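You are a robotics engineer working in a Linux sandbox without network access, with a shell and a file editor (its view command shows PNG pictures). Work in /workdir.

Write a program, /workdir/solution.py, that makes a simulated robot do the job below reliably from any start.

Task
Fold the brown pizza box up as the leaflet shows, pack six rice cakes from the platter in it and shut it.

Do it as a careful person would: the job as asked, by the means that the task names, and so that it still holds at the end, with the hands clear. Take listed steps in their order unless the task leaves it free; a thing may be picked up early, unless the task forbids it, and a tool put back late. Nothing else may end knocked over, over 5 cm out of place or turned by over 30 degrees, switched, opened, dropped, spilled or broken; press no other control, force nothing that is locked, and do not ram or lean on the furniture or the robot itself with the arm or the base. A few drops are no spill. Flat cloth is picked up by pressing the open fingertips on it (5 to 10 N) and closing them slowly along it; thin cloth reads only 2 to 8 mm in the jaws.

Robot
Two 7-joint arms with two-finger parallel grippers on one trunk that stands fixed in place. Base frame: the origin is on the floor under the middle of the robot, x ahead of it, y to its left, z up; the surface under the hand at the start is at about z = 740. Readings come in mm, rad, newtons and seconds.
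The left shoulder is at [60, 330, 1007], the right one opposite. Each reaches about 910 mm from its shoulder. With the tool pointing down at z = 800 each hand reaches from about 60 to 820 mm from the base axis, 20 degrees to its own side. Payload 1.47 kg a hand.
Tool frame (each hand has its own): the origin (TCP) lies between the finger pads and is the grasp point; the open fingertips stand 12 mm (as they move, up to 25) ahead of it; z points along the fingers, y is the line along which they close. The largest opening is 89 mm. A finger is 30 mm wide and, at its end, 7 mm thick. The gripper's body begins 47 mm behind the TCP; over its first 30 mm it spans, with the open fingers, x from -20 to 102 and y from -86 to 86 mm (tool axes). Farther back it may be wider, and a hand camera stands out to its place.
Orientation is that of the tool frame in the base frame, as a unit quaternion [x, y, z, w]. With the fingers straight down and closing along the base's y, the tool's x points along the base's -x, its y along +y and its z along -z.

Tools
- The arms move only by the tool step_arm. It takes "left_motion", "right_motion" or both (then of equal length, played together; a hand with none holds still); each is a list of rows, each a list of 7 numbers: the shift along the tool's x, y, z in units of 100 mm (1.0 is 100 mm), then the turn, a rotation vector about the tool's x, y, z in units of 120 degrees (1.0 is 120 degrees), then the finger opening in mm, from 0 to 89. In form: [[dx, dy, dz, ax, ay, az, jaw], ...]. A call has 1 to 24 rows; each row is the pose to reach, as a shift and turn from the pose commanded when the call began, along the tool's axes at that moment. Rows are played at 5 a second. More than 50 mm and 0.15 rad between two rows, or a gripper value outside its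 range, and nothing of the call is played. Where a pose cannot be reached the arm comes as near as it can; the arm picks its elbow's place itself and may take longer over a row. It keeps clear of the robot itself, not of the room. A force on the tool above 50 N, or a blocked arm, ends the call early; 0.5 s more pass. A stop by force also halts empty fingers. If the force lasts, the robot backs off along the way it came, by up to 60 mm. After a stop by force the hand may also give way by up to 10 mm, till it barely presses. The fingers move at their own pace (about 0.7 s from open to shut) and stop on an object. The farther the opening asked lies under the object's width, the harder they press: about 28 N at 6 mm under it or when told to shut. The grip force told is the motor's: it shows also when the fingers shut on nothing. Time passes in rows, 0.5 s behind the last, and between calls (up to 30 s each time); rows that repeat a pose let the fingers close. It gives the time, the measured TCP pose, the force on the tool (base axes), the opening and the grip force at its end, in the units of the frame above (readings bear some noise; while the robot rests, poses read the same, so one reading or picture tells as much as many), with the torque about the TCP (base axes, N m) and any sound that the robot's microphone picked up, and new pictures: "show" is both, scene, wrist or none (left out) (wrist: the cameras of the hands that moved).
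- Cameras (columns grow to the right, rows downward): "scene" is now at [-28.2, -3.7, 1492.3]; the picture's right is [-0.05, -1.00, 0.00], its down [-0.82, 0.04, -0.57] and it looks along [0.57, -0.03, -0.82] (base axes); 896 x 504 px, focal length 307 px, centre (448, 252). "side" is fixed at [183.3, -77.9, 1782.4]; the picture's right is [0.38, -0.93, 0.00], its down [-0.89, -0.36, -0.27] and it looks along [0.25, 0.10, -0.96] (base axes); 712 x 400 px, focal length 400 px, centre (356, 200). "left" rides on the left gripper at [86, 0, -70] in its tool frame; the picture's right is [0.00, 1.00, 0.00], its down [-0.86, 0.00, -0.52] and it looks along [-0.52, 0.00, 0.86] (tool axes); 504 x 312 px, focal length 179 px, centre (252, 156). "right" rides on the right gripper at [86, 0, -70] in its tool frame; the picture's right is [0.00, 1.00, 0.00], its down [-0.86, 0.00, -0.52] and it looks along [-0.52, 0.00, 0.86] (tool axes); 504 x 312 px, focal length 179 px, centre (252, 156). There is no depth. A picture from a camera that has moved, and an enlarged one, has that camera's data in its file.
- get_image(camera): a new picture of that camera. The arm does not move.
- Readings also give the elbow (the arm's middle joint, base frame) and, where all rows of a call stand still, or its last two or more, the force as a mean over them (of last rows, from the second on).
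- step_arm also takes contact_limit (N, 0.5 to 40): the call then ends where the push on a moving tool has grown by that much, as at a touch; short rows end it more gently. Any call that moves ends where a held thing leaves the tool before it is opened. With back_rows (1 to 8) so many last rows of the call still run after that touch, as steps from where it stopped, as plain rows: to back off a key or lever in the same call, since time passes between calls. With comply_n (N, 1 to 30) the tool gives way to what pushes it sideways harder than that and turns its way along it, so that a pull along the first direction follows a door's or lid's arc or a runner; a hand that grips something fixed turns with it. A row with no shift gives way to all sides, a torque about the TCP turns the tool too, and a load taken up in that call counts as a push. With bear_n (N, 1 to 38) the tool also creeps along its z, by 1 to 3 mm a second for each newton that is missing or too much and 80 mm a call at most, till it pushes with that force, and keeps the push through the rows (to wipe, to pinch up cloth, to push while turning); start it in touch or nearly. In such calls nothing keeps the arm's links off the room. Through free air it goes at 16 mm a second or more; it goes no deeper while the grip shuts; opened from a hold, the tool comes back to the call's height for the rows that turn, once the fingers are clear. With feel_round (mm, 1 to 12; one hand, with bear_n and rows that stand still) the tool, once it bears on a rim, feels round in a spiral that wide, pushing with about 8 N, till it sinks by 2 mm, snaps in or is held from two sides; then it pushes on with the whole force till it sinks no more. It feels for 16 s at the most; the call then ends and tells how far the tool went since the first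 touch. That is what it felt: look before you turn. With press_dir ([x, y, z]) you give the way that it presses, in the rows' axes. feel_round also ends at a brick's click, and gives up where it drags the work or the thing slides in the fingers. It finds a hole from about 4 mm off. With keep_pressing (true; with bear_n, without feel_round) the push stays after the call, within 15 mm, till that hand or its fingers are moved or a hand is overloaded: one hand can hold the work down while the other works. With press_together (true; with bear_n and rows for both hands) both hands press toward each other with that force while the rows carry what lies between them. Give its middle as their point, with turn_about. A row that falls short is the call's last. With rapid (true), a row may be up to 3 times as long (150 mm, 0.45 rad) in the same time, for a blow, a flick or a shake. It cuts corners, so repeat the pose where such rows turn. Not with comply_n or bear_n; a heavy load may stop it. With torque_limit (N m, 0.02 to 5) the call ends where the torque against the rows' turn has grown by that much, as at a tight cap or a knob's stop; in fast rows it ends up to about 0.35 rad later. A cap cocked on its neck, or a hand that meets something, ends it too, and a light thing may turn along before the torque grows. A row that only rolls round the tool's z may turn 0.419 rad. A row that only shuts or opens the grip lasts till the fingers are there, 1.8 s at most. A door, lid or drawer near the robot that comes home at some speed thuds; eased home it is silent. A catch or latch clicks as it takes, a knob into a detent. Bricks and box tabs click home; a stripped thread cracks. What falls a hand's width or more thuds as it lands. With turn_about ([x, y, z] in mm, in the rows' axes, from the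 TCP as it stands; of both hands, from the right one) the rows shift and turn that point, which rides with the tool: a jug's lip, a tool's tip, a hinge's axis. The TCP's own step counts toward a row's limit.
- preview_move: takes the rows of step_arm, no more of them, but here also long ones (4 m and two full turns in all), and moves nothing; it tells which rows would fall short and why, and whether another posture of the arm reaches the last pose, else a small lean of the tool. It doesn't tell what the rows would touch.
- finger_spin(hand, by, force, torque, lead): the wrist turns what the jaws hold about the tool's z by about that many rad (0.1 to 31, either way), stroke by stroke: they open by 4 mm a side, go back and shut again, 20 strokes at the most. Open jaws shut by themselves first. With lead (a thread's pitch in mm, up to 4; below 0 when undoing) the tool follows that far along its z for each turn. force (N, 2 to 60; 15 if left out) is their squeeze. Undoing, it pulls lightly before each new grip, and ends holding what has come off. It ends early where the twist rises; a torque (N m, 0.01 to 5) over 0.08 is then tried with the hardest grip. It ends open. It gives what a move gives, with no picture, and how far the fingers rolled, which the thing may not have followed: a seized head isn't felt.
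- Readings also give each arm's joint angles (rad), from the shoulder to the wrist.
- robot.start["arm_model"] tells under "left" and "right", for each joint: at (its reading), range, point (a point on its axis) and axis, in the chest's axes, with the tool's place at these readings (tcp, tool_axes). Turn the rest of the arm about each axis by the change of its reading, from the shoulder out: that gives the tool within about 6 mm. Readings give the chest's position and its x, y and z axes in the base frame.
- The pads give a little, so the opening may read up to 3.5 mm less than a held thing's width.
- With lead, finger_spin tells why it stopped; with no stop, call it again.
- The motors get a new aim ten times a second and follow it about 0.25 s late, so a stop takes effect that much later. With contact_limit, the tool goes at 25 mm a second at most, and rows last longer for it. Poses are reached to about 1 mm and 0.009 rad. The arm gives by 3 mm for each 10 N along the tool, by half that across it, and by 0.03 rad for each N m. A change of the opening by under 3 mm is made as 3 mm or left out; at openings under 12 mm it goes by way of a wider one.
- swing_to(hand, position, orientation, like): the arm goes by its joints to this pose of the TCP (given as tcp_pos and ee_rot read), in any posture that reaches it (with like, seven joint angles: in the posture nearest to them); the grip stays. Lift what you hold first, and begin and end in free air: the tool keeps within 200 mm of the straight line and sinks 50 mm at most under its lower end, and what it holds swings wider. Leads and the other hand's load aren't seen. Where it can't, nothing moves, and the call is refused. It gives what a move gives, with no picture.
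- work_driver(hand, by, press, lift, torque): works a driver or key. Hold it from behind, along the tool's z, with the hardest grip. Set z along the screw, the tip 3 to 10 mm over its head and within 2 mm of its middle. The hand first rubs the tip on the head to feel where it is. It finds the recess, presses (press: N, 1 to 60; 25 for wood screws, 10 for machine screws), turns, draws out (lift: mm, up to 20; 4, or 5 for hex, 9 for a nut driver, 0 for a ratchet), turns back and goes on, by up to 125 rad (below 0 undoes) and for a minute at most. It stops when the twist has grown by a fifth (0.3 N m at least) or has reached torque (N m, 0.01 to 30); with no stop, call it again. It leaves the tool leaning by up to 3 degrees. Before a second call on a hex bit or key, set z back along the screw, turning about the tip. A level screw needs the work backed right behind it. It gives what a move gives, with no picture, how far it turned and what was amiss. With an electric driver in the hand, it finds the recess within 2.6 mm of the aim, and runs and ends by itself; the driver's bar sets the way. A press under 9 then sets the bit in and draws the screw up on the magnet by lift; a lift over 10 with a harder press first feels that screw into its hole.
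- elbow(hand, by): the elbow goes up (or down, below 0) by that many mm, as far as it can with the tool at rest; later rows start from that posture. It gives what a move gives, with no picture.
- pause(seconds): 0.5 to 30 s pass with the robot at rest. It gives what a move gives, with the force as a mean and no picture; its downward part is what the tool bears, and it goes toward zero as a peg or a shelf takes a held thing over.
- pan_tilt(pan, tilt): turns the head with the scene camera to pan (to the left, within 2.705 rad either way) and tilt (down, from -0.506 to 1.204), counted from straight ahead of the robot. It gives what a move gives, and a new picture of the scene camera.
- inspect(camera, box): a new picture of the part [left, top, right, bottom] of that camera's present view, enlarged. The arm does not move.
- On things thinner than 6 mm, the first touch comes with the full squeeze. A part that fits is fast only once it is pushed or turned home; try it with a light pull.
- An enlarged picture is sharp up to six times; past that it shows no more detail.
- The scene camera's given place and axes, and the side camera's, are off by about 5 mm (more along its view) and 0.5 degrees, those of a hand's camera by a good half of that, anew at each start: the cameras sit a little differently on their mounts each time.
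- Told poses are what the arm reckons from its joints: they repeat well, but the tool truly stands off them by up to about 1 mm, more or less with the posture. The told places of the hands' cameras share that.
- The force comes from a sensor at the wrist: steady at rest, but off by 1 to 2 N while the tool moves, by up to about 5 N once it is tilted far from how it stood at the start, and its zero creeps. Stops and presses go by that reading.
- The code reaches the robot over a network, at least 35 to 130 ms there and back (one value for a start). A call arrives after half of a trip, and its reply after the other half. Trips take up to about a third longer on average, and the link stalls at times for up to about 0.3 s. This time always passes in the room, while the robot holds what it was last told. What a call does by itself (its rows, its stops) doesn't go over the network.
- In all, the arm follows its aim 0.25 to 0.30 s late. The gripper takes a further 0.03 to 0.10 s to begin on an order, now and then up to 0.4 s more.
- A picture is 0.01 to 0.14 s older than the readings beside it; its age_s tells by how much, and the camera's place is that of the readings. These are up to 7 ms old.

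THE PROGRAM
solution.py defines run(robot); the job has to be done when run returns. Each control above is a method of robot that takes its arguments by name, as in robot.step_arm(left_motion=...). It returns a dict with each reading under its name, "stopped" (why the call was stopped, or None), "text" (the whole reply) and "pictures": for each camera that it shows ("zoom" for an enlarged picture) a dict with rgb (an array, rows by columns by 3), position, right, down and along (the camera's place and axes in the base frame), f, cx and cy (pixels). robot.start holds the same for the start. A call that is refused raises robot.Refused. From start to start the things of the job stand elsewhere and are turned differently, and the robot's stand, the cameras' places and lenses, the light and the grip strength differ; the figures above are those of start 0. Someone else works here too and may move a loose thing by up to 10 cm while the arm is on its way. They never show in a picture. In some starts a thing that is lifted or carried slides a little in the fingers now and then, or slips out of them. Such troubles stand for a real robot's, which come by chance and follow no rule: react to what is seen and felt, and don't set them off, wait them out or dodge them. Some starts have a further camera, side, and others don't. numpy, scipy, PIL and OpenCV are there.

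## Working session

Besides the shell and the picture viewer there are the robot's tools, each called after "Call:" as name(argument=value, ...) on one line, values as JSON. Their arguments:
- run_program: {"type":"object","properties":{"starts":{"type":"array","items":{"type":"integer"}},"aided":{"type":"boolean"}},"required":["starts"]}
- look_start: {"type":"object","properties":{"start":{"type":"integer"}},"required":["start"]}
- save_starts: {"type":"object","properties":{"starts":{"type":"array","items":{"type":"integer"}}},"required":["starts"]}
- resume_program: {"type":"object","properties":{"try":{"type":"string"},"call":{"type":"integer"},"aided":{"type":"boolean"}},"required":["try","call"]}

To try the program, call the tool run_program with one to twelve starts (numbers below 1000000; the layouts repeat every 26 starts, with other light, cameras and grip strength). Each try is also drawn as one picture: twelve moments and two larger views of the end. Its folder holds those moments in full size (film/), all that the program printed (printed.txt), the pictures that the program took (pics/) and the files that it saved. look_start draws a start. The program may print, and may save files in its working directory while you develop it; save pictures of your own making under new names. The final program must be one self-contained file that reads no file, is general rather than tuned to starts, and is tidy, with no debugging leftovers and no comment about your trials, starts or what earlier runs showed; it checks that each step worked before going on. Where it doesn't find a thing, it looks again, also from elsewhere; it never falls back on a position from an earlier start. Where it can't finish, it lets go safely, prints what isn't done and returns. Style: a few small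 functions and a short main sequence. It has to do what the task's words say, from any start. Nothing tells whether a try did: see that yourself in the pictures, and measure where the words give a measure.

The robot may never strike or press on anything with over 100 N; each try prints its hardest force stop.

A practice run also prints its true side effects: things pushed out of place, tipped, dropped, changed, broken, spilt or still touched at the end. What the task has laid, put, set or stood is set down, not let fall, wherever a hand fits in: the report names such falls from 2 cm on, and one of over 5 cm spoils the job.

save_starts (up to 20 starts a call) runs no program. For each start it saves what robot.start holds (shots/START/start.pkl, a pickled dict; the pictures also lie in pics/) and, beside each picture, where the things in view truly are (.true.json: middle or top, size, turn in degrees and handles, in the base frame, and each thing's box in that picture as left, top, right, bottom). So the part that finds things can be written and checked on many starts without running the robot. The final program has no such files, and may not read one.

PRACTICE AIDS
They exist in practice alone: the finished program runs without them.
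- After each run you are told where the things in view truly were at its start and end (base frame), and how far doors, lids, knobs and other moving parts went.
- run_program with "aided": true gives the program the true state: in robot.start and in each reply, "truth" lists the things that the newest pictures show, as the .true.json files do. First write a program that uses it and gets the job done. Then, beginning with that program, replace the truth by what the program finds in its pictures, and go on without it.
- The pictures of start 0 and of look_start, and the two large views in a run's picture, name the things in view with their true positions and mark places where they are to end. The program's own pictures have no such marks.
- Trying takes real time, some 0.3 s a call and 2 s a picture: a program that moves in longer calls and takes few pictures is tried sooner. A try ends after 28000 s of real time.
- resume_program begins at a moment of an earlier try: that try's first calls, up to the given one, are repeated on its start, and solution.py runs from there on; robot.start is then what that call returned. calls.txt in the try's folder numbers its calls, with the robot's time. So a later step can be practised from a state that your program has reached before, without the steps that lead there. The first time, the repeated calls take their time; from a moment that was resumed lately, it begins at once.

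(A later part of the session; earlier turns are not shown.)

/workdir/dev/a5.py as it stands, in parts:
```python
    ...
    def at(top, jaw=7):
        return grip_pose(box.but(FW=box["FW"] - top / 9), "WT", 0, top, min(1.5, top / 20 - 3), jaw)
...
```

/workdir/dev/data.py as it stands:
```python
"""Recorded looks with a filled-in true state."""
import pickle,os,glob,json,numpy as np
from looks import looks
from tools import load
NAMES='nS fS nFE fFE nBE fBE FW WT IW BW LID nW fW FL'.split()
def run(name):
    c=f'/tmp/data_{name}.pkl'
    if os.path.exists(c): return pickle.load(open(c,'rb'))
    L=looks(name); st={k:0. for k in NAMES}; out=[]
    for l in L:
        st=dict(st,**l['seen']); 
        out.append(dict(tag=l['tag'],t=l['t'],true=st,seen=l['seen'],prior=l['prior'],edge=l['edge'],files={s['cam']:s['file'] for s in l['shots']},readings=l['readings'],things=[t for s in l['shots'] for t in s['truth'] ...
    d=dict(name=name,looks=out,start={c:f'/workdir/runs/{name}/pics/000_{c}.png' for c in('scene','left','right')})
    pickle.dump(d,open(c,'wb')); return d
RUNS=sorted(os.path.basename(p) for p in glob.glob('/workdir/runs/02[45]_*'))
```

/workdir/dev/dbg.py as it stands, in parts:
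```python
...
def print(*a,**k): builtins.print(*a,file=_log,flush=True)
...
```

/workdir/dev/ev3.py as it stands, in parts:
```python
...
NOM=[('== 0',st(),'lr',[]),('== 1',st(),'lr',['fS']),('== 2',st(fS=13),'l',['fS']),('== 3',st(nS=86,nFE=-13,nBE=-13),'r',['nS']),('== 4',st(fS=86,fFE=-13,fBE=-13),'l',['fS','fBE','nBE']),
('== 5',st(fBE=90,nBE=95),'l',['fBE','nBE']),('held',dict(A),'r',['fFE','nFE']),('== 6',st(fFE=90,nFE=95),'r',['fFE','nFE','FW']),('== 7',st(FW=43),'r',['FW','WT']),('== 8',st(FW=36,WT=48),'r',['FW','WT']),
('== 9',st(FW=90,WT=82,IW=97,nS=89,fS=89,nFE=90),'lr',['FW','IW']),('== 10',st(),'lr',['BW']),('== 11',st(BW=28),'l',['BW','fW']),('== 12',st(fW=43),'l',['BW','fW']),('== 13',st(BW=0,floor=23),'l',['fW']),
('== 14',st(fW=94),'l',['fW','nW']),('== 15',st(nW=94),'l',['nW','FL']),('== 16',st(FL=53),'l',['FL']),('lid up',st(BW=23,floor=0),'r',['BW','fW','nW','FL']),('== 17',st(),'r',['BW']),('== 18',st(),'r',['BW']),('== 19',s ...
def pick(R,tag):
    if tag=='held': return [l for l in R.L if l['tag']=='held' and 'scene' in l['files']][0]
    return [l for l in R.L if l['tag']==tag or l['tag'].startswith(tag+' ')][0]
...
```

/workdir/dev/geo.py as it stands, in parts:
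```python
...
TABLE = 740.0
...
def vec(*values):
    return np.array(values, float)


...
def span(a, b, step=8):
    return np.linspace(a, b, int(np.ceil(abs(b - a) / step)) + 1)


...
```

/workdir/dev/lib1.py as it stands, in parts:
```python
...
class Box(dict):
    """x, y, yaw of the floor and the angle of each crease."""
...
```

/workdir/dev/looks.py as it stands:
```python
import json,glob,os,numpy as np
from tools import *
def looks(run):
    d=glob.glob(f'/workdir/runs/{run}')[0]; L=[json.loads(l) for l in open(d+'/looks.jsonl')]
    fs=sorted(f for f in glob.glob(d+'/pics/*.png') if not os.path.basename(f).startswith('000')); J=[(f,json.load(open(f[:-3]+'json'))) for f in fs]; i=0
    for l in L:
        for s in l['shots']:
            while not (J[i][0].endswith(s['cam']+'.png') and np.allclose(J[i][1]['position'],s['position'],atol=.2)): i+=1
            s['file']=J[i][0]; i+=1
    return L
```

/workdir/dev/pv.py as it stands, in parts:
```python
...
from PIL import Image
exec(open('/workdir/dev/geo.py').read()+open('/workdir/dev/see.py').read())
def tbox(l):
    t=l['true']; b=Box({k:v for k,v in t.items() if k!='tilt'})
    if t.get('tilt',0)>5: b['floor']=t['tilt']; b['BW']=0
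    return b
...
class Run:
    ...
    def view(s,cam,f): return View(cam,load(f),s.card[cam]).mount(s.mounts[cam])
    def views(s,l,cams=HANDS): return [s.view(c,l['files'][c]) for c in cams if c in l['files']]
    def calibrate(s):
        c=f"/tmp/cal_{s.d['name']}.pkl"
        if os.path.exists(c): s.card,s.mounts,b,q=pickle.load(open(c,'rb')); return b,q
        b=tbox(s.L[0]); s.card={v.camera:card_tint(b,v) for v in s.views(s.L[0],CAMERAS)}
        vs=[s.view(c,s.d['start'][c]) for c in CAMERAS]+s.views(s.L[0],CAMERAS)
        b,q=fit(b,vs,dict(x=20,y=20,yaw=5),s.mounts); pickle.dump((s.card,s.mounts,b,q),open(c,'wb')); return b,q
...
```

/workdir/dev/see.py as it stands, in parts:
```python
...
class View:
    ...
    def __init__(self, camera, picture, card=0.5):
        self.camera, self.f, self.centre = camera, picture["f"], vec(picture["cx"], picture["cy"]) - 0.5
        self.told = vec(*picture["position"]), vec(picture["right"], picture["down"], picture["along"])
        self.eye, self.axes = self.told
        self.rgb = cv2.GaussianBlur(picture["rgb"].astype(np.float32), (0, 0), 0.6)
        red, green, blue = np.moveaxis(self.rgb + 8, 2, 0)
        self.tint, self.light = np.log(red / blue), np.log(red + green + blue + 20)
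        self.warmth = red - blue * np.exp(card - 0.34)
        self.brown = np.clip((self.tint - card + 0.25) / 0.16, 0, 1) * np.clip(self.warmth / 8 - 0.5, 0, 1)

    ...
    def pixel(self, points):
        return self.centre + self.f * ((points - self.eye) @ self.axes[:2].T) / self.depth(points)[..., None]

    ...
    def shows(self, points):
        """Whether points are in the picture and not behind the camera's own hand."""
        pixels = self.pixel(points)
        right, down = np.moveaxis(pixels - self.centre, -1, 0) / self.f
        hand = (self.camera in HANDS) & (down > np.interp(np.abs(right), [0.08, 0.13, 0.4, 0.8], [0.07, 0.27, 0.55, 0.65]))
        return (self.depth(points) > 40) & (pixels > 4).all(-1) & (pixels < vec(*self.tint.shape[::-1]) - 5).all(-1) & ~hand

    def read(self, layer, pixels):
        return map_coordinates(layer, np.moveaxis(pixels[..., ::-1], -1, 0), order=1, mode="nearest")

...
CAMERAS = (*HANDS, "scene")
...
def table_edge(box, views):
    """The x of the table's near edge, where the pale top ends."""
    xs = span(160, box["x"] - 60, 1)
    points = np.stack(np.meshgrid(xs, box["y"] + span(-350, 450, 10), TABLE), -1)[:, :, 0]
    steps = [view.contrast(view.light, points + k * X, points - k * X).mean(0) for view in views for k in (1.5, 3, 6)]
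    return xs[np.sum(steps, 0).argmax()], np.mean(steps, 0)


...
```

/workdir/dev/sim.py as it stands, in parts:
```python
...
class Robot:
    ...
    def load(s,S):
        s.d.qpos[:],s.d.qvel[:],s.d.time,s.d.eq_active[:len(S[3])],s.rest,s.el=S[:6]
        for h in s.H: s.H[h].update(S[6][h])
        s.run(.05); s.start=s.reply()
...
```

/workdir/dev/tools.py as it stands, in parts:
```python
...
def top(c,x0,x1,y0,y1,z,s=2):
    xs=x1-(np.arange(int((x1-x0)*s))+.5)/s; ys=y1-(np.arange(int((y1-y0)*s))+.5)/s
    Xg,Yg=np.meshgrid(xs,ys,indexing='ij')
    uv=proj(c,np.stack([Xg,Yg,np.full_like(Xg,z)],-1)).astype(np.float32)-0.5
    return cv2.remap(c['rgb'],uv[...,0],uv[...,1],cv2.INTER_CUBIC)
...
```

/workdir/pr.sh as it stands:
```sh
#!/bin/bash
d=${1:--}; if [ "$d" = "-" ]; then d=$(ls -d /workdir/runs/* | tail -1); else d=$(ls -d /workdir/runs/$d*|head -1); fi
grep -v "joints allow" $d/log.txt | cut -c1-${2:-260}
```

```bash
cd /workdir/dev; cat >> see.py <<'E'


CAKE_TOP = TABLE + 31.5


def find_cakes(view, middle):
    """x, y and yaw of the cakes around a place: each has a round red sticker on a white top."""
    points = np.stack(np.meshgrid(middle[0] + span(-280, 280, 1), middle[1] + span(-280, 280, 1), CAKE_TOP, indexing="ij"), -1)[:, :, 0]
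    pixels, radius = view.pixel(points), np.hypot(*np.mgrid[-27:28, -27:28])

    def ring(layer, inner, outer):
        band = (radius >= inner) & (radius < outer)
        return cv2.filter2D(view.read(layer, pixels), -1, band / band.sum())
    sticker = ring(view.red, 7.5, 11) - ring(view.red, 12, 16)
    white = (ring(view.brown, 14, 18) < 0.25) & (ring(view.light, 14, 18) > np.percentile(view.light, 90) - 0.55)
    peaks = (sticker > 0.15) & (sticker == cv2.dilate(sticker, np.ones((31, 31)))) & white
    by_x, by_y = np.gradient(cv2.GaussianBlur(view.read(view.light, pixels), (0, 0), 1.5))
    sides = np.minimum(np.hypot(by_x, by_y), 0.03) * np.exp(4j * np.arctan2(by_y, by_x))
    return [vec(*points[i, j, :2], np.angle(sides[i - 27:i + 28, j - 27:j + 28][radius > 16].sum(), deg=True) / 4)
            for i, j in np.argwhere(peaks[27:-27, 27:-27]) + 27]
E
python3 - <<'E'
s=open('/workdir/dev/see.py').read()
s=s.replace("        self.warmth = red","        self.red = np.clip(np.log(red / green), 0, 0.6)\n        self.warmth = red")
open('/workdir/dev/see.py','w').write(s)
E
cat > ev5.py <<'E'
from pv import *
E=[];Ein=[]
for n in RUNS[int(sys.argv[1])::2]:
    R=Run(n); R.calibrate(); miss=fp=tot=0; t0=time.time(); k=0; aim=[]
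    for l in R.L:
        if l['tag'] not in('before','cake','== 18 pack'): continue
        v=R.view('right',l['files']['right']); T=np.array([t['centre']+[t['yaw']] for t in l['things'] if t['name']=='rice cake']); k+=1
        tcp=l['readings']['right_tcp_pos']; F=find_cakes(v,tcp)
        if not len(T): continue
        for c in F:
            d=np.hypot(*(T[:,:2]-c[:2]).T); t=T[d.argmin()]
            if d.min()>5:
                if T[:,2].max()<765: fp+=1; print('  fp',n,l['t'],c,d.min().round())
                continue
            e=[*(c[:2]-t[:2]),(c[2]-t[3]+45)%90-45]; E.append(e)
            if np.hypot(*(t[:2]-tcp[:2]))<5: Ein.append(e)
        for t in T:
            if t[2]<765 and v.shows(np.array([[t[0],t[1],772.]]))[0] and not any(np.hypot(*(c[:2]-t[:2]))<5 for c in F):
                if l['tag']!='cake' or (np.hypot(*(t[:2]-tcp[:2]))<5 and T[:,2].max()<765): print('  miss',n,l['tag'],l['t'],t[:2]-tcp[:2],v.pixel(np.array([t[0],t[1],772.])).round())
    if k: print(n,k,round((time.time()-t0)/k,2))
for e in(E,Ein): e=np.array(e); print(len(e),e.mean(0),e.std(0),np.abs(e).max(0))
E
export OMP_NUM_THREADS=1; (python3 ev5.py 0 > /tmp/o0 2>&1 & python3 ev5.py 1 > /tmp/o1 2>&1; wait); cat /tmp/o0 /tmp/o1 | cut -c1-120 | head -90; python3 - <<'E'
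import sys; sys.path.insert(0,'/workdir/dev')
from data import *
for n in ('025_start7','025_start8'):
    l=[l for l in run(n)['looks'] if l['tag']=='before'][0]; print({tuple(t['size']) for t in l['things'] if t['name']=='rice cake'})
E
```

```text
024_start0 2 0.3
024_start11 7 0.24
  miss 024_start16 before 285.7 [-104.4  -87.4] [313. 201.]
  miss 024_start16 before 285.7 [-104.4  -87.4] [313. 201.]
  miss 024_start16 before 285.7 [-104.4  -87.4] [313. 201.]
024_start16 7 0.29
024_start25 7 0.25
  miss 024_start6 before 308.6 [-105.3   63.2] [206. 201.]
  miss 024_start6 before 308.6 [-105.3   63.2] [206. 201.]
  miss 024_start6 before 308.6 [-105.3   63.2] [206. 201.]
024_start6 7 0.24
  fp 025_start0 346.2 [356.5   27.7  -14.16] 7.0
  fp 025_start0 358.3 [355.4  -41.5   -5.81] 6.0
  fp 025_start0 370.0 [405.6   28.3   -7.92] 7.0
  fp 025_start0 381.9 [406.1  -42.9   -4.11] 8.0
025_start0 14 0.26
  fp 025_start12 361.5 [554.8   27.3   -9.37] 6.0
025_start12 14 0.25
025_start28 14 0.25
  miss 025_start42 before 283.2 [  85.3 -113.8] [376.  51.]
  miss 025_start42 before 283.2 [  85.3 -113.8] [376.  51.]
  miss 025_start42 before 283.2 [  85.3 -113.8] [376.  51.]
025_start42 14 0.25
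025_start51 15 0.26
  fp 025_start8 327.0 [456.   -38.9   -6.18] 5.0
  fp 025_start8 354.1 [456.2   31.1   -3.39] 5.0
  fp 025_start8 354.1 [505.2   30.1   -1.35] 5.0
025_start8 15 0.27
323 [ 0.36  0.81 -0.08] [1.26 1.19 2.93] [ 4.6   4.1  10.93]
60 [0.06 1.05 0.75] [1.03 0.98 1.07] [2.9  2.8  3.26]
  miss 024_start1 before 295.8 [-104.8   64.7] [211. 203.]
  miss 024_start1 before 295.8 [-104.8   64.7] [211. 203.]
  miss 024_start1 before 295.8 [-104.8   64.7] [211. 203.]
024_start1 7 0.28
  miss 024_start13 before 282.8 [-105.3   61.5] [209. 201.]
  miss 024_start13 before 282.8 [-105.3   61.5] [209. 201.]
  miss 024_start13 before 282.8 [-105.3   61.5] [209. 201.]
024_start13 7 0.28
024_start17 7 0.23
024_start24 7 0.27
  miss 024_start4 before 282.8 [-104.5   63.3] [207. 200.]
  miss 024_start4 before 282.8 [-104.5   63.3] [207. 200.]
  miss 024_start4 before 282.8 [-104.5   63.3] [207. 200.]
024_start4 7 0.28
  miss 025_start10 == 18 pack 359.1 [-77.2 147.2] [157. 183.]
  miss 025_start10 == 18 pack 359.1 [-78.2  78.2] [205. 188.]
  miss 025_start10 == 18 pack 359.1 [-28.2 146.2] [147. 153.]
  miss 025_start10 == 18 pack 359.1 [19.8 77.2] [194. 119.]
  miss 025_start10 == 18 pack 359.1 [-77.2 147.2] [157. 183.]
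  miss 025_start10 == 18 pack 359.1 [-78.2  78.2] [205. 188.]
  miss 025_start10 == 18 pack 359.1 [-28.2 146.2] [147. 153.]
  miss 025_start10 == 18 pack 359.1 [19.8 77.2] [194. 119.]
  miss 025_start10 == 18 pack 359.1 [-77.2 147.2] [157. 183.]
  miss 025_start10 == 18 pack 359.1 [-78.2  78.2] [205. 188.]
  miss 025_start10 == 18 pack 359.1 [-28.2 146.2] [147. 153.]
  miss 025_start10 == 18 pack 359.1 [19.8 77.2] [194. 119.]
025_start10 15 0.26
025_start14 14 0.27
  fp 025_start37 355.8 [405.   -62.3   -3.27] 6.0
  miss 025_start37 == 18 pack 369.0 [20.  77.3] [195. 117.]
  miss 025_start37 == 18 pack 369.0 [20.  77.3] [195. 117.]
  miss 025_start37 == 18 pack 369.0 [20.  77.3] [195. 117.]
025_start37 16 0.27
025_start43 14 0.27
025_start7 22 0.26
303 [0.74 0.79 0.36] [1.35 0.86 2.58] [ 4.6   3.4  10.11]
62 [0.74 0.88 0.54] [1.27 0.72 1.08] [2.6  3.4  3.79]
{(44.0, 40.0, 28.0)}
{(44.0, 40.0, 28.0)}
```

```bash
cd /workdir; cat runs/02[345]_*/log.txt | grep -o "SHORT/STOP.*" | sed 's/[-0-9.]\+/N/g; s/  */ /g; s/array(\[[^]]*\])//g' | sort | uniq -c | sort -rn | cut -c1-420 | head -20; echo; grep -h "joints allow" runs/025_*/log.txt | cut -c1-400 | head -8; echo; grep -h "^relax\|swing refused" runs/025_*/log.txt | awk '{print $2}' | sort | uniq -c; grep -h "^relax" runs/025_start{7,12,42}/log.txt | cut -c1-140; grep -h "^set\|^carried" runs/02[45]*/log.txt | awk '{for(i=1;i<=NF;i++) if($i ~ /^g=/) print $1, int(substr($i,3))}' | sort | uniq -c | tr '\n' ' '
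```

```text
     14 SHORT/STOP [] stopped in row N (right hand): the held thing left the tool; the commanded pose is now the measured one [] 
     13 SHORT/STOP ['left'] None [] ["left hand out of reach, approached as far as the arm can: row N (row N: the arm would meet the robot's body; short by N mm and N rad)"]
     11 SHORT/STOP ['right'] stopped in row N (right hand): the held thing left the tool; the commanded pose is now the measured one [] 
     11 SHORT/STOP ['left'] None [] 
      8 SHORT/STOP ['right'] None [] ['right hand out of reach, approached as far as the arm can: row N (row N: joint N at its end (N is at the shoulder); short by N mm and N rad)']
      5 SHORT/STOP ['right'] stopped in row N (right hand): the force on the tool passed its limit at N N (the readings are from after the stop); the commanded pose is now the measured one [] ['stops so far: N, the hardest at N N']
      4 SHORT/STOP ['right'] None [] 
      3 SHORT/STOP ['left'] None [] ['left hand out of reach, approached as far as the arm can: row N (row N: joint N, N at its end (N is at the shoulder); short by N mm and N rad)']
      2 SHORT/STOP ['left'] stopped in row N (right hand): the force on the tool passed its limit at N N (the readings are from after the stop); the commanded pose is now the measured one [] ['stops so far: N, the hardest at N N']
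      2 SHORT/STOP ['left'] stopped in row N (left hand): the force on the tool passed its limit at N N (the readings are from after the stop); the commanded pose is now the measured one [] ['stops so far: N, the hardest at N N']
      2 SHORT/STOP ['left'] None [] ['left hand out of reach, approached as far as the arm can: row N (row N: the arm is stretched; short by N mm and N rad)']
      2 SHORT/STOP ['left'] None [] ['left hand out of reach, approached as far as the arm can: row N (row N: joint N at its end (N is at the shoulder); short by N mm and N rad)']
      2 SHORT/STOP ['left', 'right'] None [, ] ['right hand out of reach, approached as far as the arm can: row N (row N: joint N at its end (N is at the shoulder); short by N mm and N rad)']
      2 SHORT/STOP ['left', 'right'] None [, ] ['left hand out of reach, approached as far as the arm can: row N (row N: joint N at its end (N is at the shoulder); short by N mm and N rad)']
      1 SHORT/STOP [] stopped in row N (left hand): the held thing left the tool; the commanded pose is now the measured one [] 
      1 SHORT/STOP ['right'] None [] ["right hand out of reach, approached as far as the arm can: row N (row N: the arm would meet the robot's body; short by N mm and N rad)"]
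      1 SHORT/STOP ['left', 'right'] stopped in row N (right hand): the force on the tool passed its limit at N N (the readings are from after the stop) (hand on the other arm); the commanded pose is now the measured one [, ] ['stops so far: N, the hardest at N N']


      3 left
      8 right
relax left [ 2.8  0.4 -2.5  2.7  0.5  0.9 -0.1] [-0.5 -0.5  0.7  2.6  0.6  0.9 -0.2] 4.7
relax right [ 1.7  0.1 -0.9  2.3  0.2  0.7  0.6] [ 1.7  0.1 -0.9  2.3  0.2  0.7  0.6] 1.0
relax right [ 2.1 -1.2 -1.3  2.4 -1.1  1.3  1.4] [-0.1 -0.2  0.7  2.5  0.4  0.8  0.3] 3.4
relax right [ 1.7 -0.3 -1.2  2.5 -0.3  0.8  0.7] [-0.1 -0.2  0.7  2.5  0.3  0.8  0.3] 2.9
      6 carried 0       8 carried 2      34 carried 3      15 carried 4       6 carried 5       1 carried 6       3 set 0       1 set 1       7 set 2      41 set 3      40 set 4      18 set 5       9 set 6 
```

```bash
cd /workdir; for s in 7 10 42; do ./pr.sh 025_start$s 150 | sed -n '/== 18 pack/,$p' | grep -v later | cut -c1-125; done
```

```text
   == 18 pack t=434.8: x=400 y=-5 yaw=0.0 FL=57 WT=82 FW=90 IW=97 fFE=90 nFE=90 fS=89 nW=96
press right [-2.3  0.4 15.4]
   up t=446.4: x=400 y=-5 yaw=0.0 WT=86 FW=90 IW=93 FL=58 LID=25 nFE=90 fFE=90 fW=95
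up l t=446.4 e=[0.4 0.5 0.2] F=[0.2 0.2 0.1] w=0.0 g=22.9 
   slid t=454.2: x=399 y=-21 yaw=0.0 LID=31 WT=86 fW=95 nW=96 FW=89 IW=93 BW=84 fFE=90
slid l t=454.2 e=[ 1.3  0.2 -0.5] F=[ 0.6 -0.2  0.6] w=0.0 g=22.7 
   low t=457.4: x=399 y=-31 yaw=-1.0 LID=60 FL=58 WT=86 BW=90 FW=89 IW=93 fW=95 nW=96
low l t=457.4 e=[ 1.6 -0.9  0.8] F=[0.8 0.  2.1] w=0.0 g=22.6 
   flap t=460.7: x=400 y=-30 yaw=0.0 WT=86 FL=116 LID=68 IW=93 FW=89 fFE=90 nFE=90 BW=84
flap l t=460.7 e=[2.1 1.3 0.7] F=[0.6 3.8 2.7] w=0.0 g=22.3 
flap r t=460.7 e=[ 1.  -1.9  0.1] F=[-0.5 -7.7  3.1] w=0.0 g=22.3 
   in t=463.4: x=400 y=-30 yaw=-1.0 WT=86 FL=119 LID=67 IW=93 FW=89 fFE=90 nFE=90 BW=87
in l t=463.4 e=[ 2.6  3.2 19.1] F=[-14.1  16.7  41.4] w=0.0 g=21.8 
in r t=463.4 e=[ 1.  -3.4  0.2] F=[  1.5 -10.5   1.5] w=0.0 g=22.1 
   free t=465.7: x=403 y=-10 yaw=-2.0 LID=82 FL=107 WT=86 IW=93 FW=89 BW=86 fW=95 nFE=90
free l t=465.7 e=[7.5 8.1 8.8] F=[ 0.5 17.2 19.1] w=0.0 g=22.8 
free r t=465.7 e=[ -1.  -13.8  -4.8] F=[ -0.3 -24.7   0.3] w=0.0 g=21.5 
   home t=473.7: x=401 y=13 yaw=0.0 FL=93 WT=87 LID=84 FW=90 IW=92 nFE=91 fFE=91 fW=94
home l t=473.7 e=[1.4 0.  0.1] F=[ 0.7 -0.6 -0.1] w=0.0 g=23.2 
home r t=473.7 e=[0.6 1.4 6.5] F=[-4.6 -2.2 17.8] w=0.0 g=22.2 
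   off t=475.4: x=401 y=13 yaw=0.0 LID=84 FL=91 WT=87 FW=89 IW=92 nFE=90 fFE=90 fW=94
   == 19 shut t=514.2: x=401 y=13 yaw=0.0 WT=87 FL=91 FW=89 fFE=90 IW=92 BW=87 fBE=89
   == 18 pack t=359.1: x=500 y=-7 yaw=0.0 FL=51 WT=82 fFE=90 FW=90 IW=97 nFE=90 fS=89 nW=93
press right [-4.3 -0.3 18.2]
   up t=370.3: x=501 y=-7 yaw=0.0 WT=86 FW=90 IW=93 FL=51 LID=24 fFE=90 nFE=90 nW=93
up l t=370.3 e=[0.  0.8 0.9] F=[0.2 0.7 0.8] w=0.0 g=22.7 
   slid t=377.8: x=499 y=-27 yaw=-1.0 LID=28 WT=86 FW=89 fW=93 nW=93 IW=93 BW=83 fFE=90
slid l t=377.8 e=[-0.1 -0.4  0.7] F=[0.2 0.7 0.8] w=0.0 g=22.6 
   low t=380.7: x=499 y=-35 yaw=0.0 LID=58 FL=51 WT=86 BW=90 FW=89 IW=93 fW=93 nW=93
low l t=380.7 e=[-0.2 -0.3  1.2] F=[0.9 0.9 2.2] w=0.0 g=22.2 
   flap t=383.9: x=499 y=-35 yaw=0.0 WT=86 LID=62 FL=115 IW=93 FW=89 fFE=90 nFE=90 BW=87
flap l t=383.9 e=[0.4 2.8 1.1] F=[-2.5  5.8  5.2] w=0.0 g=22.0 
flap r t=383.9 e=[ 1.  -3.7  0.3] F=[-0.7 -6.1  1.2] w=0.0 g=22.6 
SHORT/STOP ['left'] stopped in row 9 (left hand): the force on the tool passed its limit at 51 N (the readings are from after
Traceback (most recent call last):
  File "solution.py", line 669, in run
    try: run_(robot)
         ~~~~^^^^^^^
  File "solution.py", line 687, in run_
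    step(rig, box); peek(rig, box, cam, f'== {i} {step.__name__}')
    ~~~~^^^^^^^^^^
  File "solution.py", line 647, in shut
    rig.move(step=3, left=[on_lid(a, 75) for a in span(71, 87, 2)])
    ~~~~~~~~^^^^^^^^^^^^^^^^^^^^^^^^^^^^^^^^^^^^^^^^^^^^^^^^^^^^^^^
  File "solution.py", line 93, in move
    if stopped and ("passed its limit" in stopped or "force on" in stopped): raise RuntimeError(stopped)
                                                                             ^^^^^^^^^^^^^^^^^^^^^^^^^^^
RuntimeError: stopped in row 9 (left hand): the force on the tool passed its limit at 51 N (the readings are from after the s

   == 18 pack t=361.9: x=399 y=-29 yaw=0.0 FL=51 WT=82 fFE=90 FW=90 IW=97 nFE=90 fS=89 nW=95
press right [-3.2 -0.8 17.4]
   up t=373.1: x=400 y=-30 yaw=0.0 WT=85 FW=90 IW=94 FL=51 LID=24 nFE=91 fFE=91 nW=95
up l t=373.1 e=[-0.4  1.   1.1] F=[ 1.3  1.  -0.3] w=0.0 g=20.2 
   slid t=381.4: x=400 y=-31 yaw=0.0 LID=35 WT=85 nW=95 fW=94 FW=89 IW=94 BW=87 FL=51
slid l t=381.4 e=[ 0.1  0.4 -0.3] F=[ 1.1  0.9 -0.5] w=0.0 g=20.1 
   low t=384.4: x=400 y=-36 yaw=0.0 LID=68 FL=51 WT=85 nW=95 BW=90 fW=94 FW=89 IW=94
low l t=384.4 e=[ 0.  -0.3  0.3] F=[0.8 0.1 0.9] w=0.0 g=20.3 
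   flap t=387.5: x=399 y=-35 yaw=0.0 FL=101 WT=85 LID=75 IW=94 FW=89 nFE=90 fFE=90 nW=95
flap l t=387.5 e=[ 0.  -0.3  0.2] F=[0.6 0.2 0. ] w=0.0 g=20.3 
flap r t=387.5 e=[ 0.1 -0.2  0.8] F=[ 0.7 -1.5  0.6] w=0.0 g=19.3 
   in t=390.1: x=400 y=-34 yaw=0.0 WT=85 FL=103 LID=85 FW=89 IW=94 nFE=90 fFE=90 BW=87
in l t=390.1 e=[0.1 0.1 3.7] F=[-2.7  3.6 12.1] w=0.0 g=20.0 
in r t=390.1 e=[-0.7 -3.  -1.4] F=[ 0.6 -6.7  0.2] w=0.0 g=17.1 
   free t=392.2: x=400 y=-34 yaw=0.0 LID=89 WT=86 FL=90 IW=94 BW=87 FW=89 nW=94 fW=93
free l t=392.2 e=[0.1 0.2 0.1] F=[ 0.8 -0.6  1.2] w=0.0 g=19.9 
free r t=392.2 e=[0.7 0.3 0.6] F=[0.4 0.2 0.1] w=0.0 g=16.7 
   home t=399.9: x=400 y=-34 yaw=0.0 WT=87 FL=86 IW=94 FW=90 LID=93 nFE=90 fFE=90 BW=88
home l t=399.9 e=[ 0.1 -0.2  0. ] F=[ 0.7  0.  -0.8] w=0.0 g=20.4 
home r t=399.9 e=[0.  1.  6.1] F=[-4.8 -1.  14.4] w=0.0 g=19.3 
   off t=401.4: x=400 y=-34 yaw=0.0 WT=87 LID=92 FL=86 IW=94 FW=90 BW=88 nFE=90 fFE=90
   == 19 shut t=439.5: x=400 y=-34 yaw=0.0 WT=87 FW=90 fFE=90 FL=86 IW=94 nFE=90 BW=88
```

```bash
cd /workdir/dev; cat > ev6.py <<'E'
from ev3 import *
N={t:n for t,n,_,_ in NOM}
N.update(ear0=dict(N['== 4'],fBE=90),ear1=N['== 5'],ear2=dict(N['== 5'],fFE=90),ear3=N['== 6'],low=dict(N['== 18'],BW=90,LID=68))
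CASES=[('ear0','l'),('ear1','l'),('ear2','r'),('ear3','r'),('ear3','rs'),('low','r'),('== 8','r'),('== 8','rs'),('== 11','ls'),('== 12','ls'),('== 16','l'),('== 16','ls'),('== 3','rs'),('== 18','rs'),('== 19','lrs')]
out=collections.defaultdict(list); rng=np.random.default_rng(1)
for n in RUNS[int(sys.argv[1])::2]:
    R=Run(n); b,q=R.calibrate(); vs=[R.view(c,R.d['start'][c]) for c in CAMERAS]+R.views(R.L[0],CAMERAS)
    e,sc=table_edge(b,vs); e2,sc2=table_edge(b,vs[3:5]); out['edge'].append([e-R.L[0]['edge'],e2-R.L[0]['edge'],sc.max(),sc2.max()])
    out['cakes'].append([len(find_cakes(v,b.at(0,-300))) for v in vs[2:]])
    for tag,cams in CASES:
        try: l=pick(R,tag) if tag[:3]!='ear' else [l for l in R.L if l['tag']=='ear'][int(tag[3])]
        except IndexError: continue
        T=tbox(l); vs=R.views(l,[c for c in CAMERAS if c[0] in cams]); nom=N[tag]
        if tag=='low' and n<'025': continue
        b,q=fit(Box(nom,x=T['x']+rng.normal()*3,y=T['y']+rng.normal()*3,yaw=T['yaw']+rng.normal()),vs,dict(x=8,y=8,yaw=3,**{k:4 for k in nom if abs(nom[k])>3}))
        out[tag,cams].append([b[k]-T[k] for k in('x','y','yaw')]+[q])
pickle.dump(dict(out),open(f'/tmp/ev6_{sys.argv[1]}.pkl','wb'))
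E
export OMP_NUM_THREADS=1; (python3 ev6.py 0 & python3 ev6.py 1; wait); python3 - <<'F'
import pickle,numpy as np
np.set_printoptions(precision=2,suppress=True,linewidth=200)
a,b=[pickle.load(open(f'/tmp/ev6_{i}.pkl','rb')) for i in(0,1)]
for c in a:
    v=np.array(a[c]+b[c]); print(c,len(v),'mean',v.mean(0),'sd',v.std(0),'min',v.min(0),'max',v.max(0))
F
```

```text
edge 24 mean [0.65 1.81 0.59 0.28] sd [0.78 0.84 0.09 0.02] min [-0.51  0.68  0.41  0.25] max [1.9  3.54 0.69 0.34]
cakes 24 mean [2.38 0.67 2.92 2.29] sd [2.71 1.4  0.57 2.47] min [0 0 2 0] max [6 6 4 6]
('ear0', 'l') 24 mean [ 0.1   1.29 -0.19  0.88] sd [0.78 0.98 0.33 0.07] min [-1.6  -0.66 -1.15  0.72] max [1.58 3.05 0.41 0.99]
('ear1', 'l') 23 mean [-2.44  2.03 -0.32  0.69] sd [1.23 0.98 0.37 0.03] min [-4.73 -0.09 -0.88  0.64] max [0.55 4.16 0.5  0.75]
('ear2', 'r') 23 mean [ 0.26 -0.59  0.15  0.94] sd [0.85 1.09 0.3  0.08] min [-1.24 -2.52 -0.44  0.65] max [1.87 1.39 0.66 1.  ]
('ear3', 'r') 23 mean [ 0.23  0.41 -0.1   0.88] sd [0.92 1.13 0.35 0.05] min [-1.29 -1.77 -0.72  0.8 ] max [2.35 2.24 0.83 0.96]
('ear3', 'rs') 23 mean [-0.46 -0.17  0.19  0.42] sd [0.86 0.69 0.36 0.05] min [-1.91 -1.15 -0.42  0.37] max [1.15 1.45 0.97 0.52]
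('== 8', 'r') 23 mean [0.18 2.32 0.17 0.86] sd [1.18 3.21 0.31 0.06] min [-2.43 -0.19 -0.5   0.58] max [ 2.86 16.42  0.91  0.92]
('== 8', 'rs') 23 mean [0.24 0.36 0.13 0.56] sd [1.02 0.78 0.27 0.05] min [-1.84 -0.99 -0.4   0.48] max [2.4  1.94 0.62 0.64]
('== 11', 'ls') 22 mean [-1.43  0.07 -0.18  0.63] sd [1.01 0.78 0.26 0.03] min [-3.17 -1.31 -0.61  0.58] max [0.6  1.5  0.32 0.69]
('== 12', 'ls') 21 mean [-1.54  0.04  0.08  0.62] sd [1.   0.59 0.27 0.03] min [-3.22 -1.13 -0.37  0.57] max [0.28 0.99 0.55 0.67]
('== 16', 'l') 21 mean [-0.33 -0.58 -0.12  0.53] sd [0.95 1.13 0.18 0.05] min [-2.52 -3.16 -0.39  0.42] max [1.44 1.4  0.33 0.58]
('== 16', 'ls') 21 mean [-0.24  0.53 -0.08  0.41] sd [0.97 1.01 0.18 0.06] min [-2.43 -1.54 -0.44  0.27] max [1.41 2.35 0.34 0.5 ]
('== 3', 'rs') 24 mean [-0.36 -0.14  0.02  0.56] sd [0.77 0.72 0.27 0.04] min [-1.91 -1.55 -0.5   0.5 ] max [1.   1.   0.6  0.62]
('low', 'r') 11 mean [0.01 0.64 0.03 0.93] sd [0.64 1.47 0.71 0.06] min [-1.3  -1.15 -0.93  0.81] max [0.83 3.25 1.64 1.  ]
('== 18', 'rs') 11 mean [-0.15  1.21 -0.01  0.98] sd [0.53 0.97 0.21 0.02] min [-1.1  -0.69 -0.39  0.95] max [0.75 2.42 0.44 0.99]
('== 19', 'lrs') 10 mean [-0.52  0.15 -0.09  0.84] sd [0.58 1.57 0.46 0.07] min [-1.07 -2.38 -0.89  0.71] max [0.73 2.55 0.62 0.93]
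```

```bash
cd /workdir/dev; cat > ev7.py <<'E'
from pv import *
def feats(view,middle):
    points = np.stack(np.meshgrid(middle[0] + span(-280, 280, 1), middle[1] + span(-280, 280, 1), CAKE_TOP, indexing="ij"), -1)[:, :, 0]
    pixels, radius = view.pixel(points), np.hypot(*np.mgrid[-27:28, -27:28])
    def ring(layer, inner, outer):
        band = (radius >= inner) & (radius < outer)
        return cv2.filter2D(view.read(layer, pixels), -1, band / band.sum())
    st = ring(view.red, 7.5, 11) - ring(view.red, 12, 16)
    pk=(st > 0.07) & (st == cv2.dilate(st, np.ones((31, 31))))&view.shows(points)
    F=[st,ring(view.brown,14,18),ring(view.light,14,18)-np.percentile(view.light,90),ring(view.red,14,18),ring(view.tint,14,18)-R.card[view.camera],ring(view.red,0,10)-ring(view.red,14,19)]
    return [(points[i,j,:2],[f[i,j] for f in F]) for i,j in np.argwhere(pk[27:-27,27:-27])+27]
P={};N=[]
for n in RUNS:
    R=Run(n); R.calibrate()
    for l in R.L:
        if l['tag'] not in('before','== 18 pack','== 0 survey'): continue
        T=np.array([t['centre'] for t in l['things'] if t['name']=='rice cake'])
        if not len(T) or (l['tag']=='== 18 pack' and n<'025'): continue
        for c in CAMERAS:
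            for p,f in feats(R.view(c,l['files'][c]),[l['true']['x'],l['true']['y']-150]):
                d=np.hypot(*(T[:,:2]-p).T).min()
                if d<10: P.setdefault((l['tag'],c),[]).append(f)
                elif d>25: N.append(f)
for k,v in P.items(): v=np.array(v); print(k,len(v),'\n   min',v.min(0),'\n   p10',np.percentile(v,10,0),'\n   max',v.max(0))
N=np.array(N); print(len(N)); print(N[N[:,5].argsort()[::-1]][:14]); M=N[(N[:,2]>-.8)]; print(M[M[:,5].argsort()[::-1]][:10])
E
python3 ev7.py
```

```text
('== 0 survey', 'left') 97 
   min [ 0.07 -0.   -0.01  0.   -0.56  0.1 ] 
   p10 [ 0.07 -0.    0.04  0.   -0.51  0.12] 
   max [ 0.26  0.    0.2   0.04 -0.32  0.35]
('== 0 survey', 'right') 56 
   min [ 0.12 -0.   -0.08  0.   -0.51  0.13] 
   p10 [ 0.23 -0.   -0.    0.   -0.48  0.26] 
   max [ 0.47  0.18  0.23  0.13 -0.27  0.48]
('== 0 survey', 'scene') 134 
   min [ 0.07 -0.   -0.13  0.   -0.55  0.11] 
   p10 [ 0.1  -0.    0.07  0.   -0.49  0.17] 
   max [ 0.32  0.    0.19  0.05 -0.29  0.41]
('before', 'right') 115 
   min [ 0.12 -0.   -0.79  0.   -0.53  0.1 ] 
   p10 [ 0.22 -0.   -0.06  0.   -0.5   0.26] 
   max [ 0.52  0.    0.2   0.04 -0.31  0.48]
('before', 'scene') 125 
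   min [ 0.08 -0.   -0.68  0.   -0.56  0.13] 
   p10 [ 0.1  -0.    0.01  0.   -0.5   0.17] 
   max [ 0.28  0.    0.14  0.06 -0.29  0.38]
('== 18 pack', 'left') 38 
   min [ 0.07 -0.   -0.34  0.   -0.38  0.11] 
   p10 [ 0.08  0.   -0.15  0.   -0.37  0.13] 
   max [ 0.18  0.31  0.23  0.08 -0.2   0.26]
('== 18 pack', 'right') 64 
   min [ 0.12 -0.   -0.44 -0.   -0.44  0.15] 
   p10 [ 0.16 -0.   -0.23  0.   -0.4   0.18] 
   max [ 0.38  0.01  0.14  0.08 -0.33  0.42]
('== 18 pack', 'scene') 64 
   min [ 0.09 -0.   -0.32  0.   -0.41  0.15] 
   p10 [ 0.13  0.   -0.15  0.   -0.37  0.21] 
   max [ 0.33  0.01  0.08  0.05 -0.29  0.44]
204
[[ 0.21  0.28 -1.08  0.11 -0.22  0.34]
 [ 0.23  0.3  -1.3   0.11 -0.21  0.34]
 [ 0.23  0.3  -1.18  0.11 -0.22  0.34]
 [ 0.22  0.31 -1.18  0.1  -0.23  0.34]
 [ 0.2   0.31 -0.94  0.07 -0.22  0.34]
 [ 0.22  0.23 -1.2   0.08 -0.27  0.34]
 [ 0.2   0.3  -1.15  0.07 -0.21  0.34]
 [ 0.21  0.24 -1.2   0.08 -0.26  0.34]
 [ 0.21  0.21 -1.23  0.07 -0.26  0.34]
 [ 0.21  0.29 -1.08  0.12 -0.22  0.34]
 [ 0.21  0.31 -0.94  0.07 -0.22  0.33]
 [ 0.2   0.21 -1.24  0.07 -0.26  0.33]
 [ 0.21  0.26 -1.26  0.12 -0.23  0.33]
 [ 0.19  0.08 -0.96  0.05 -0.28  0.32]]
[[ 0.14  0.02 -0.69  0.09 -0.28  0.25]
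 [ 0.14  0.02 -0.68  0.1  -0.28  0.22]
 [ 0.11  0.01 -0.62  0.09 -0.31  0.19]
 [ 0.11  0.01 -0.64  0.09 -0.3   0.19]
 [ 0.12  0.05 -0.77  0.09 -0.28  0.19]
 [ 0.12  0.05 -0.68  0.08 -0.29  0.18]
 [ 0.11  0.43 -0.7   0.13 -0.13  0.17]
 [ 0.12  0.24 -0.78  0.08 -0.23  0.17]
 [ 0.11  0.   -0.69  0.04 -0.36  0.17]
 [ 0.1   0.32 -0.72  0.11 -0.16  0.16]]
```

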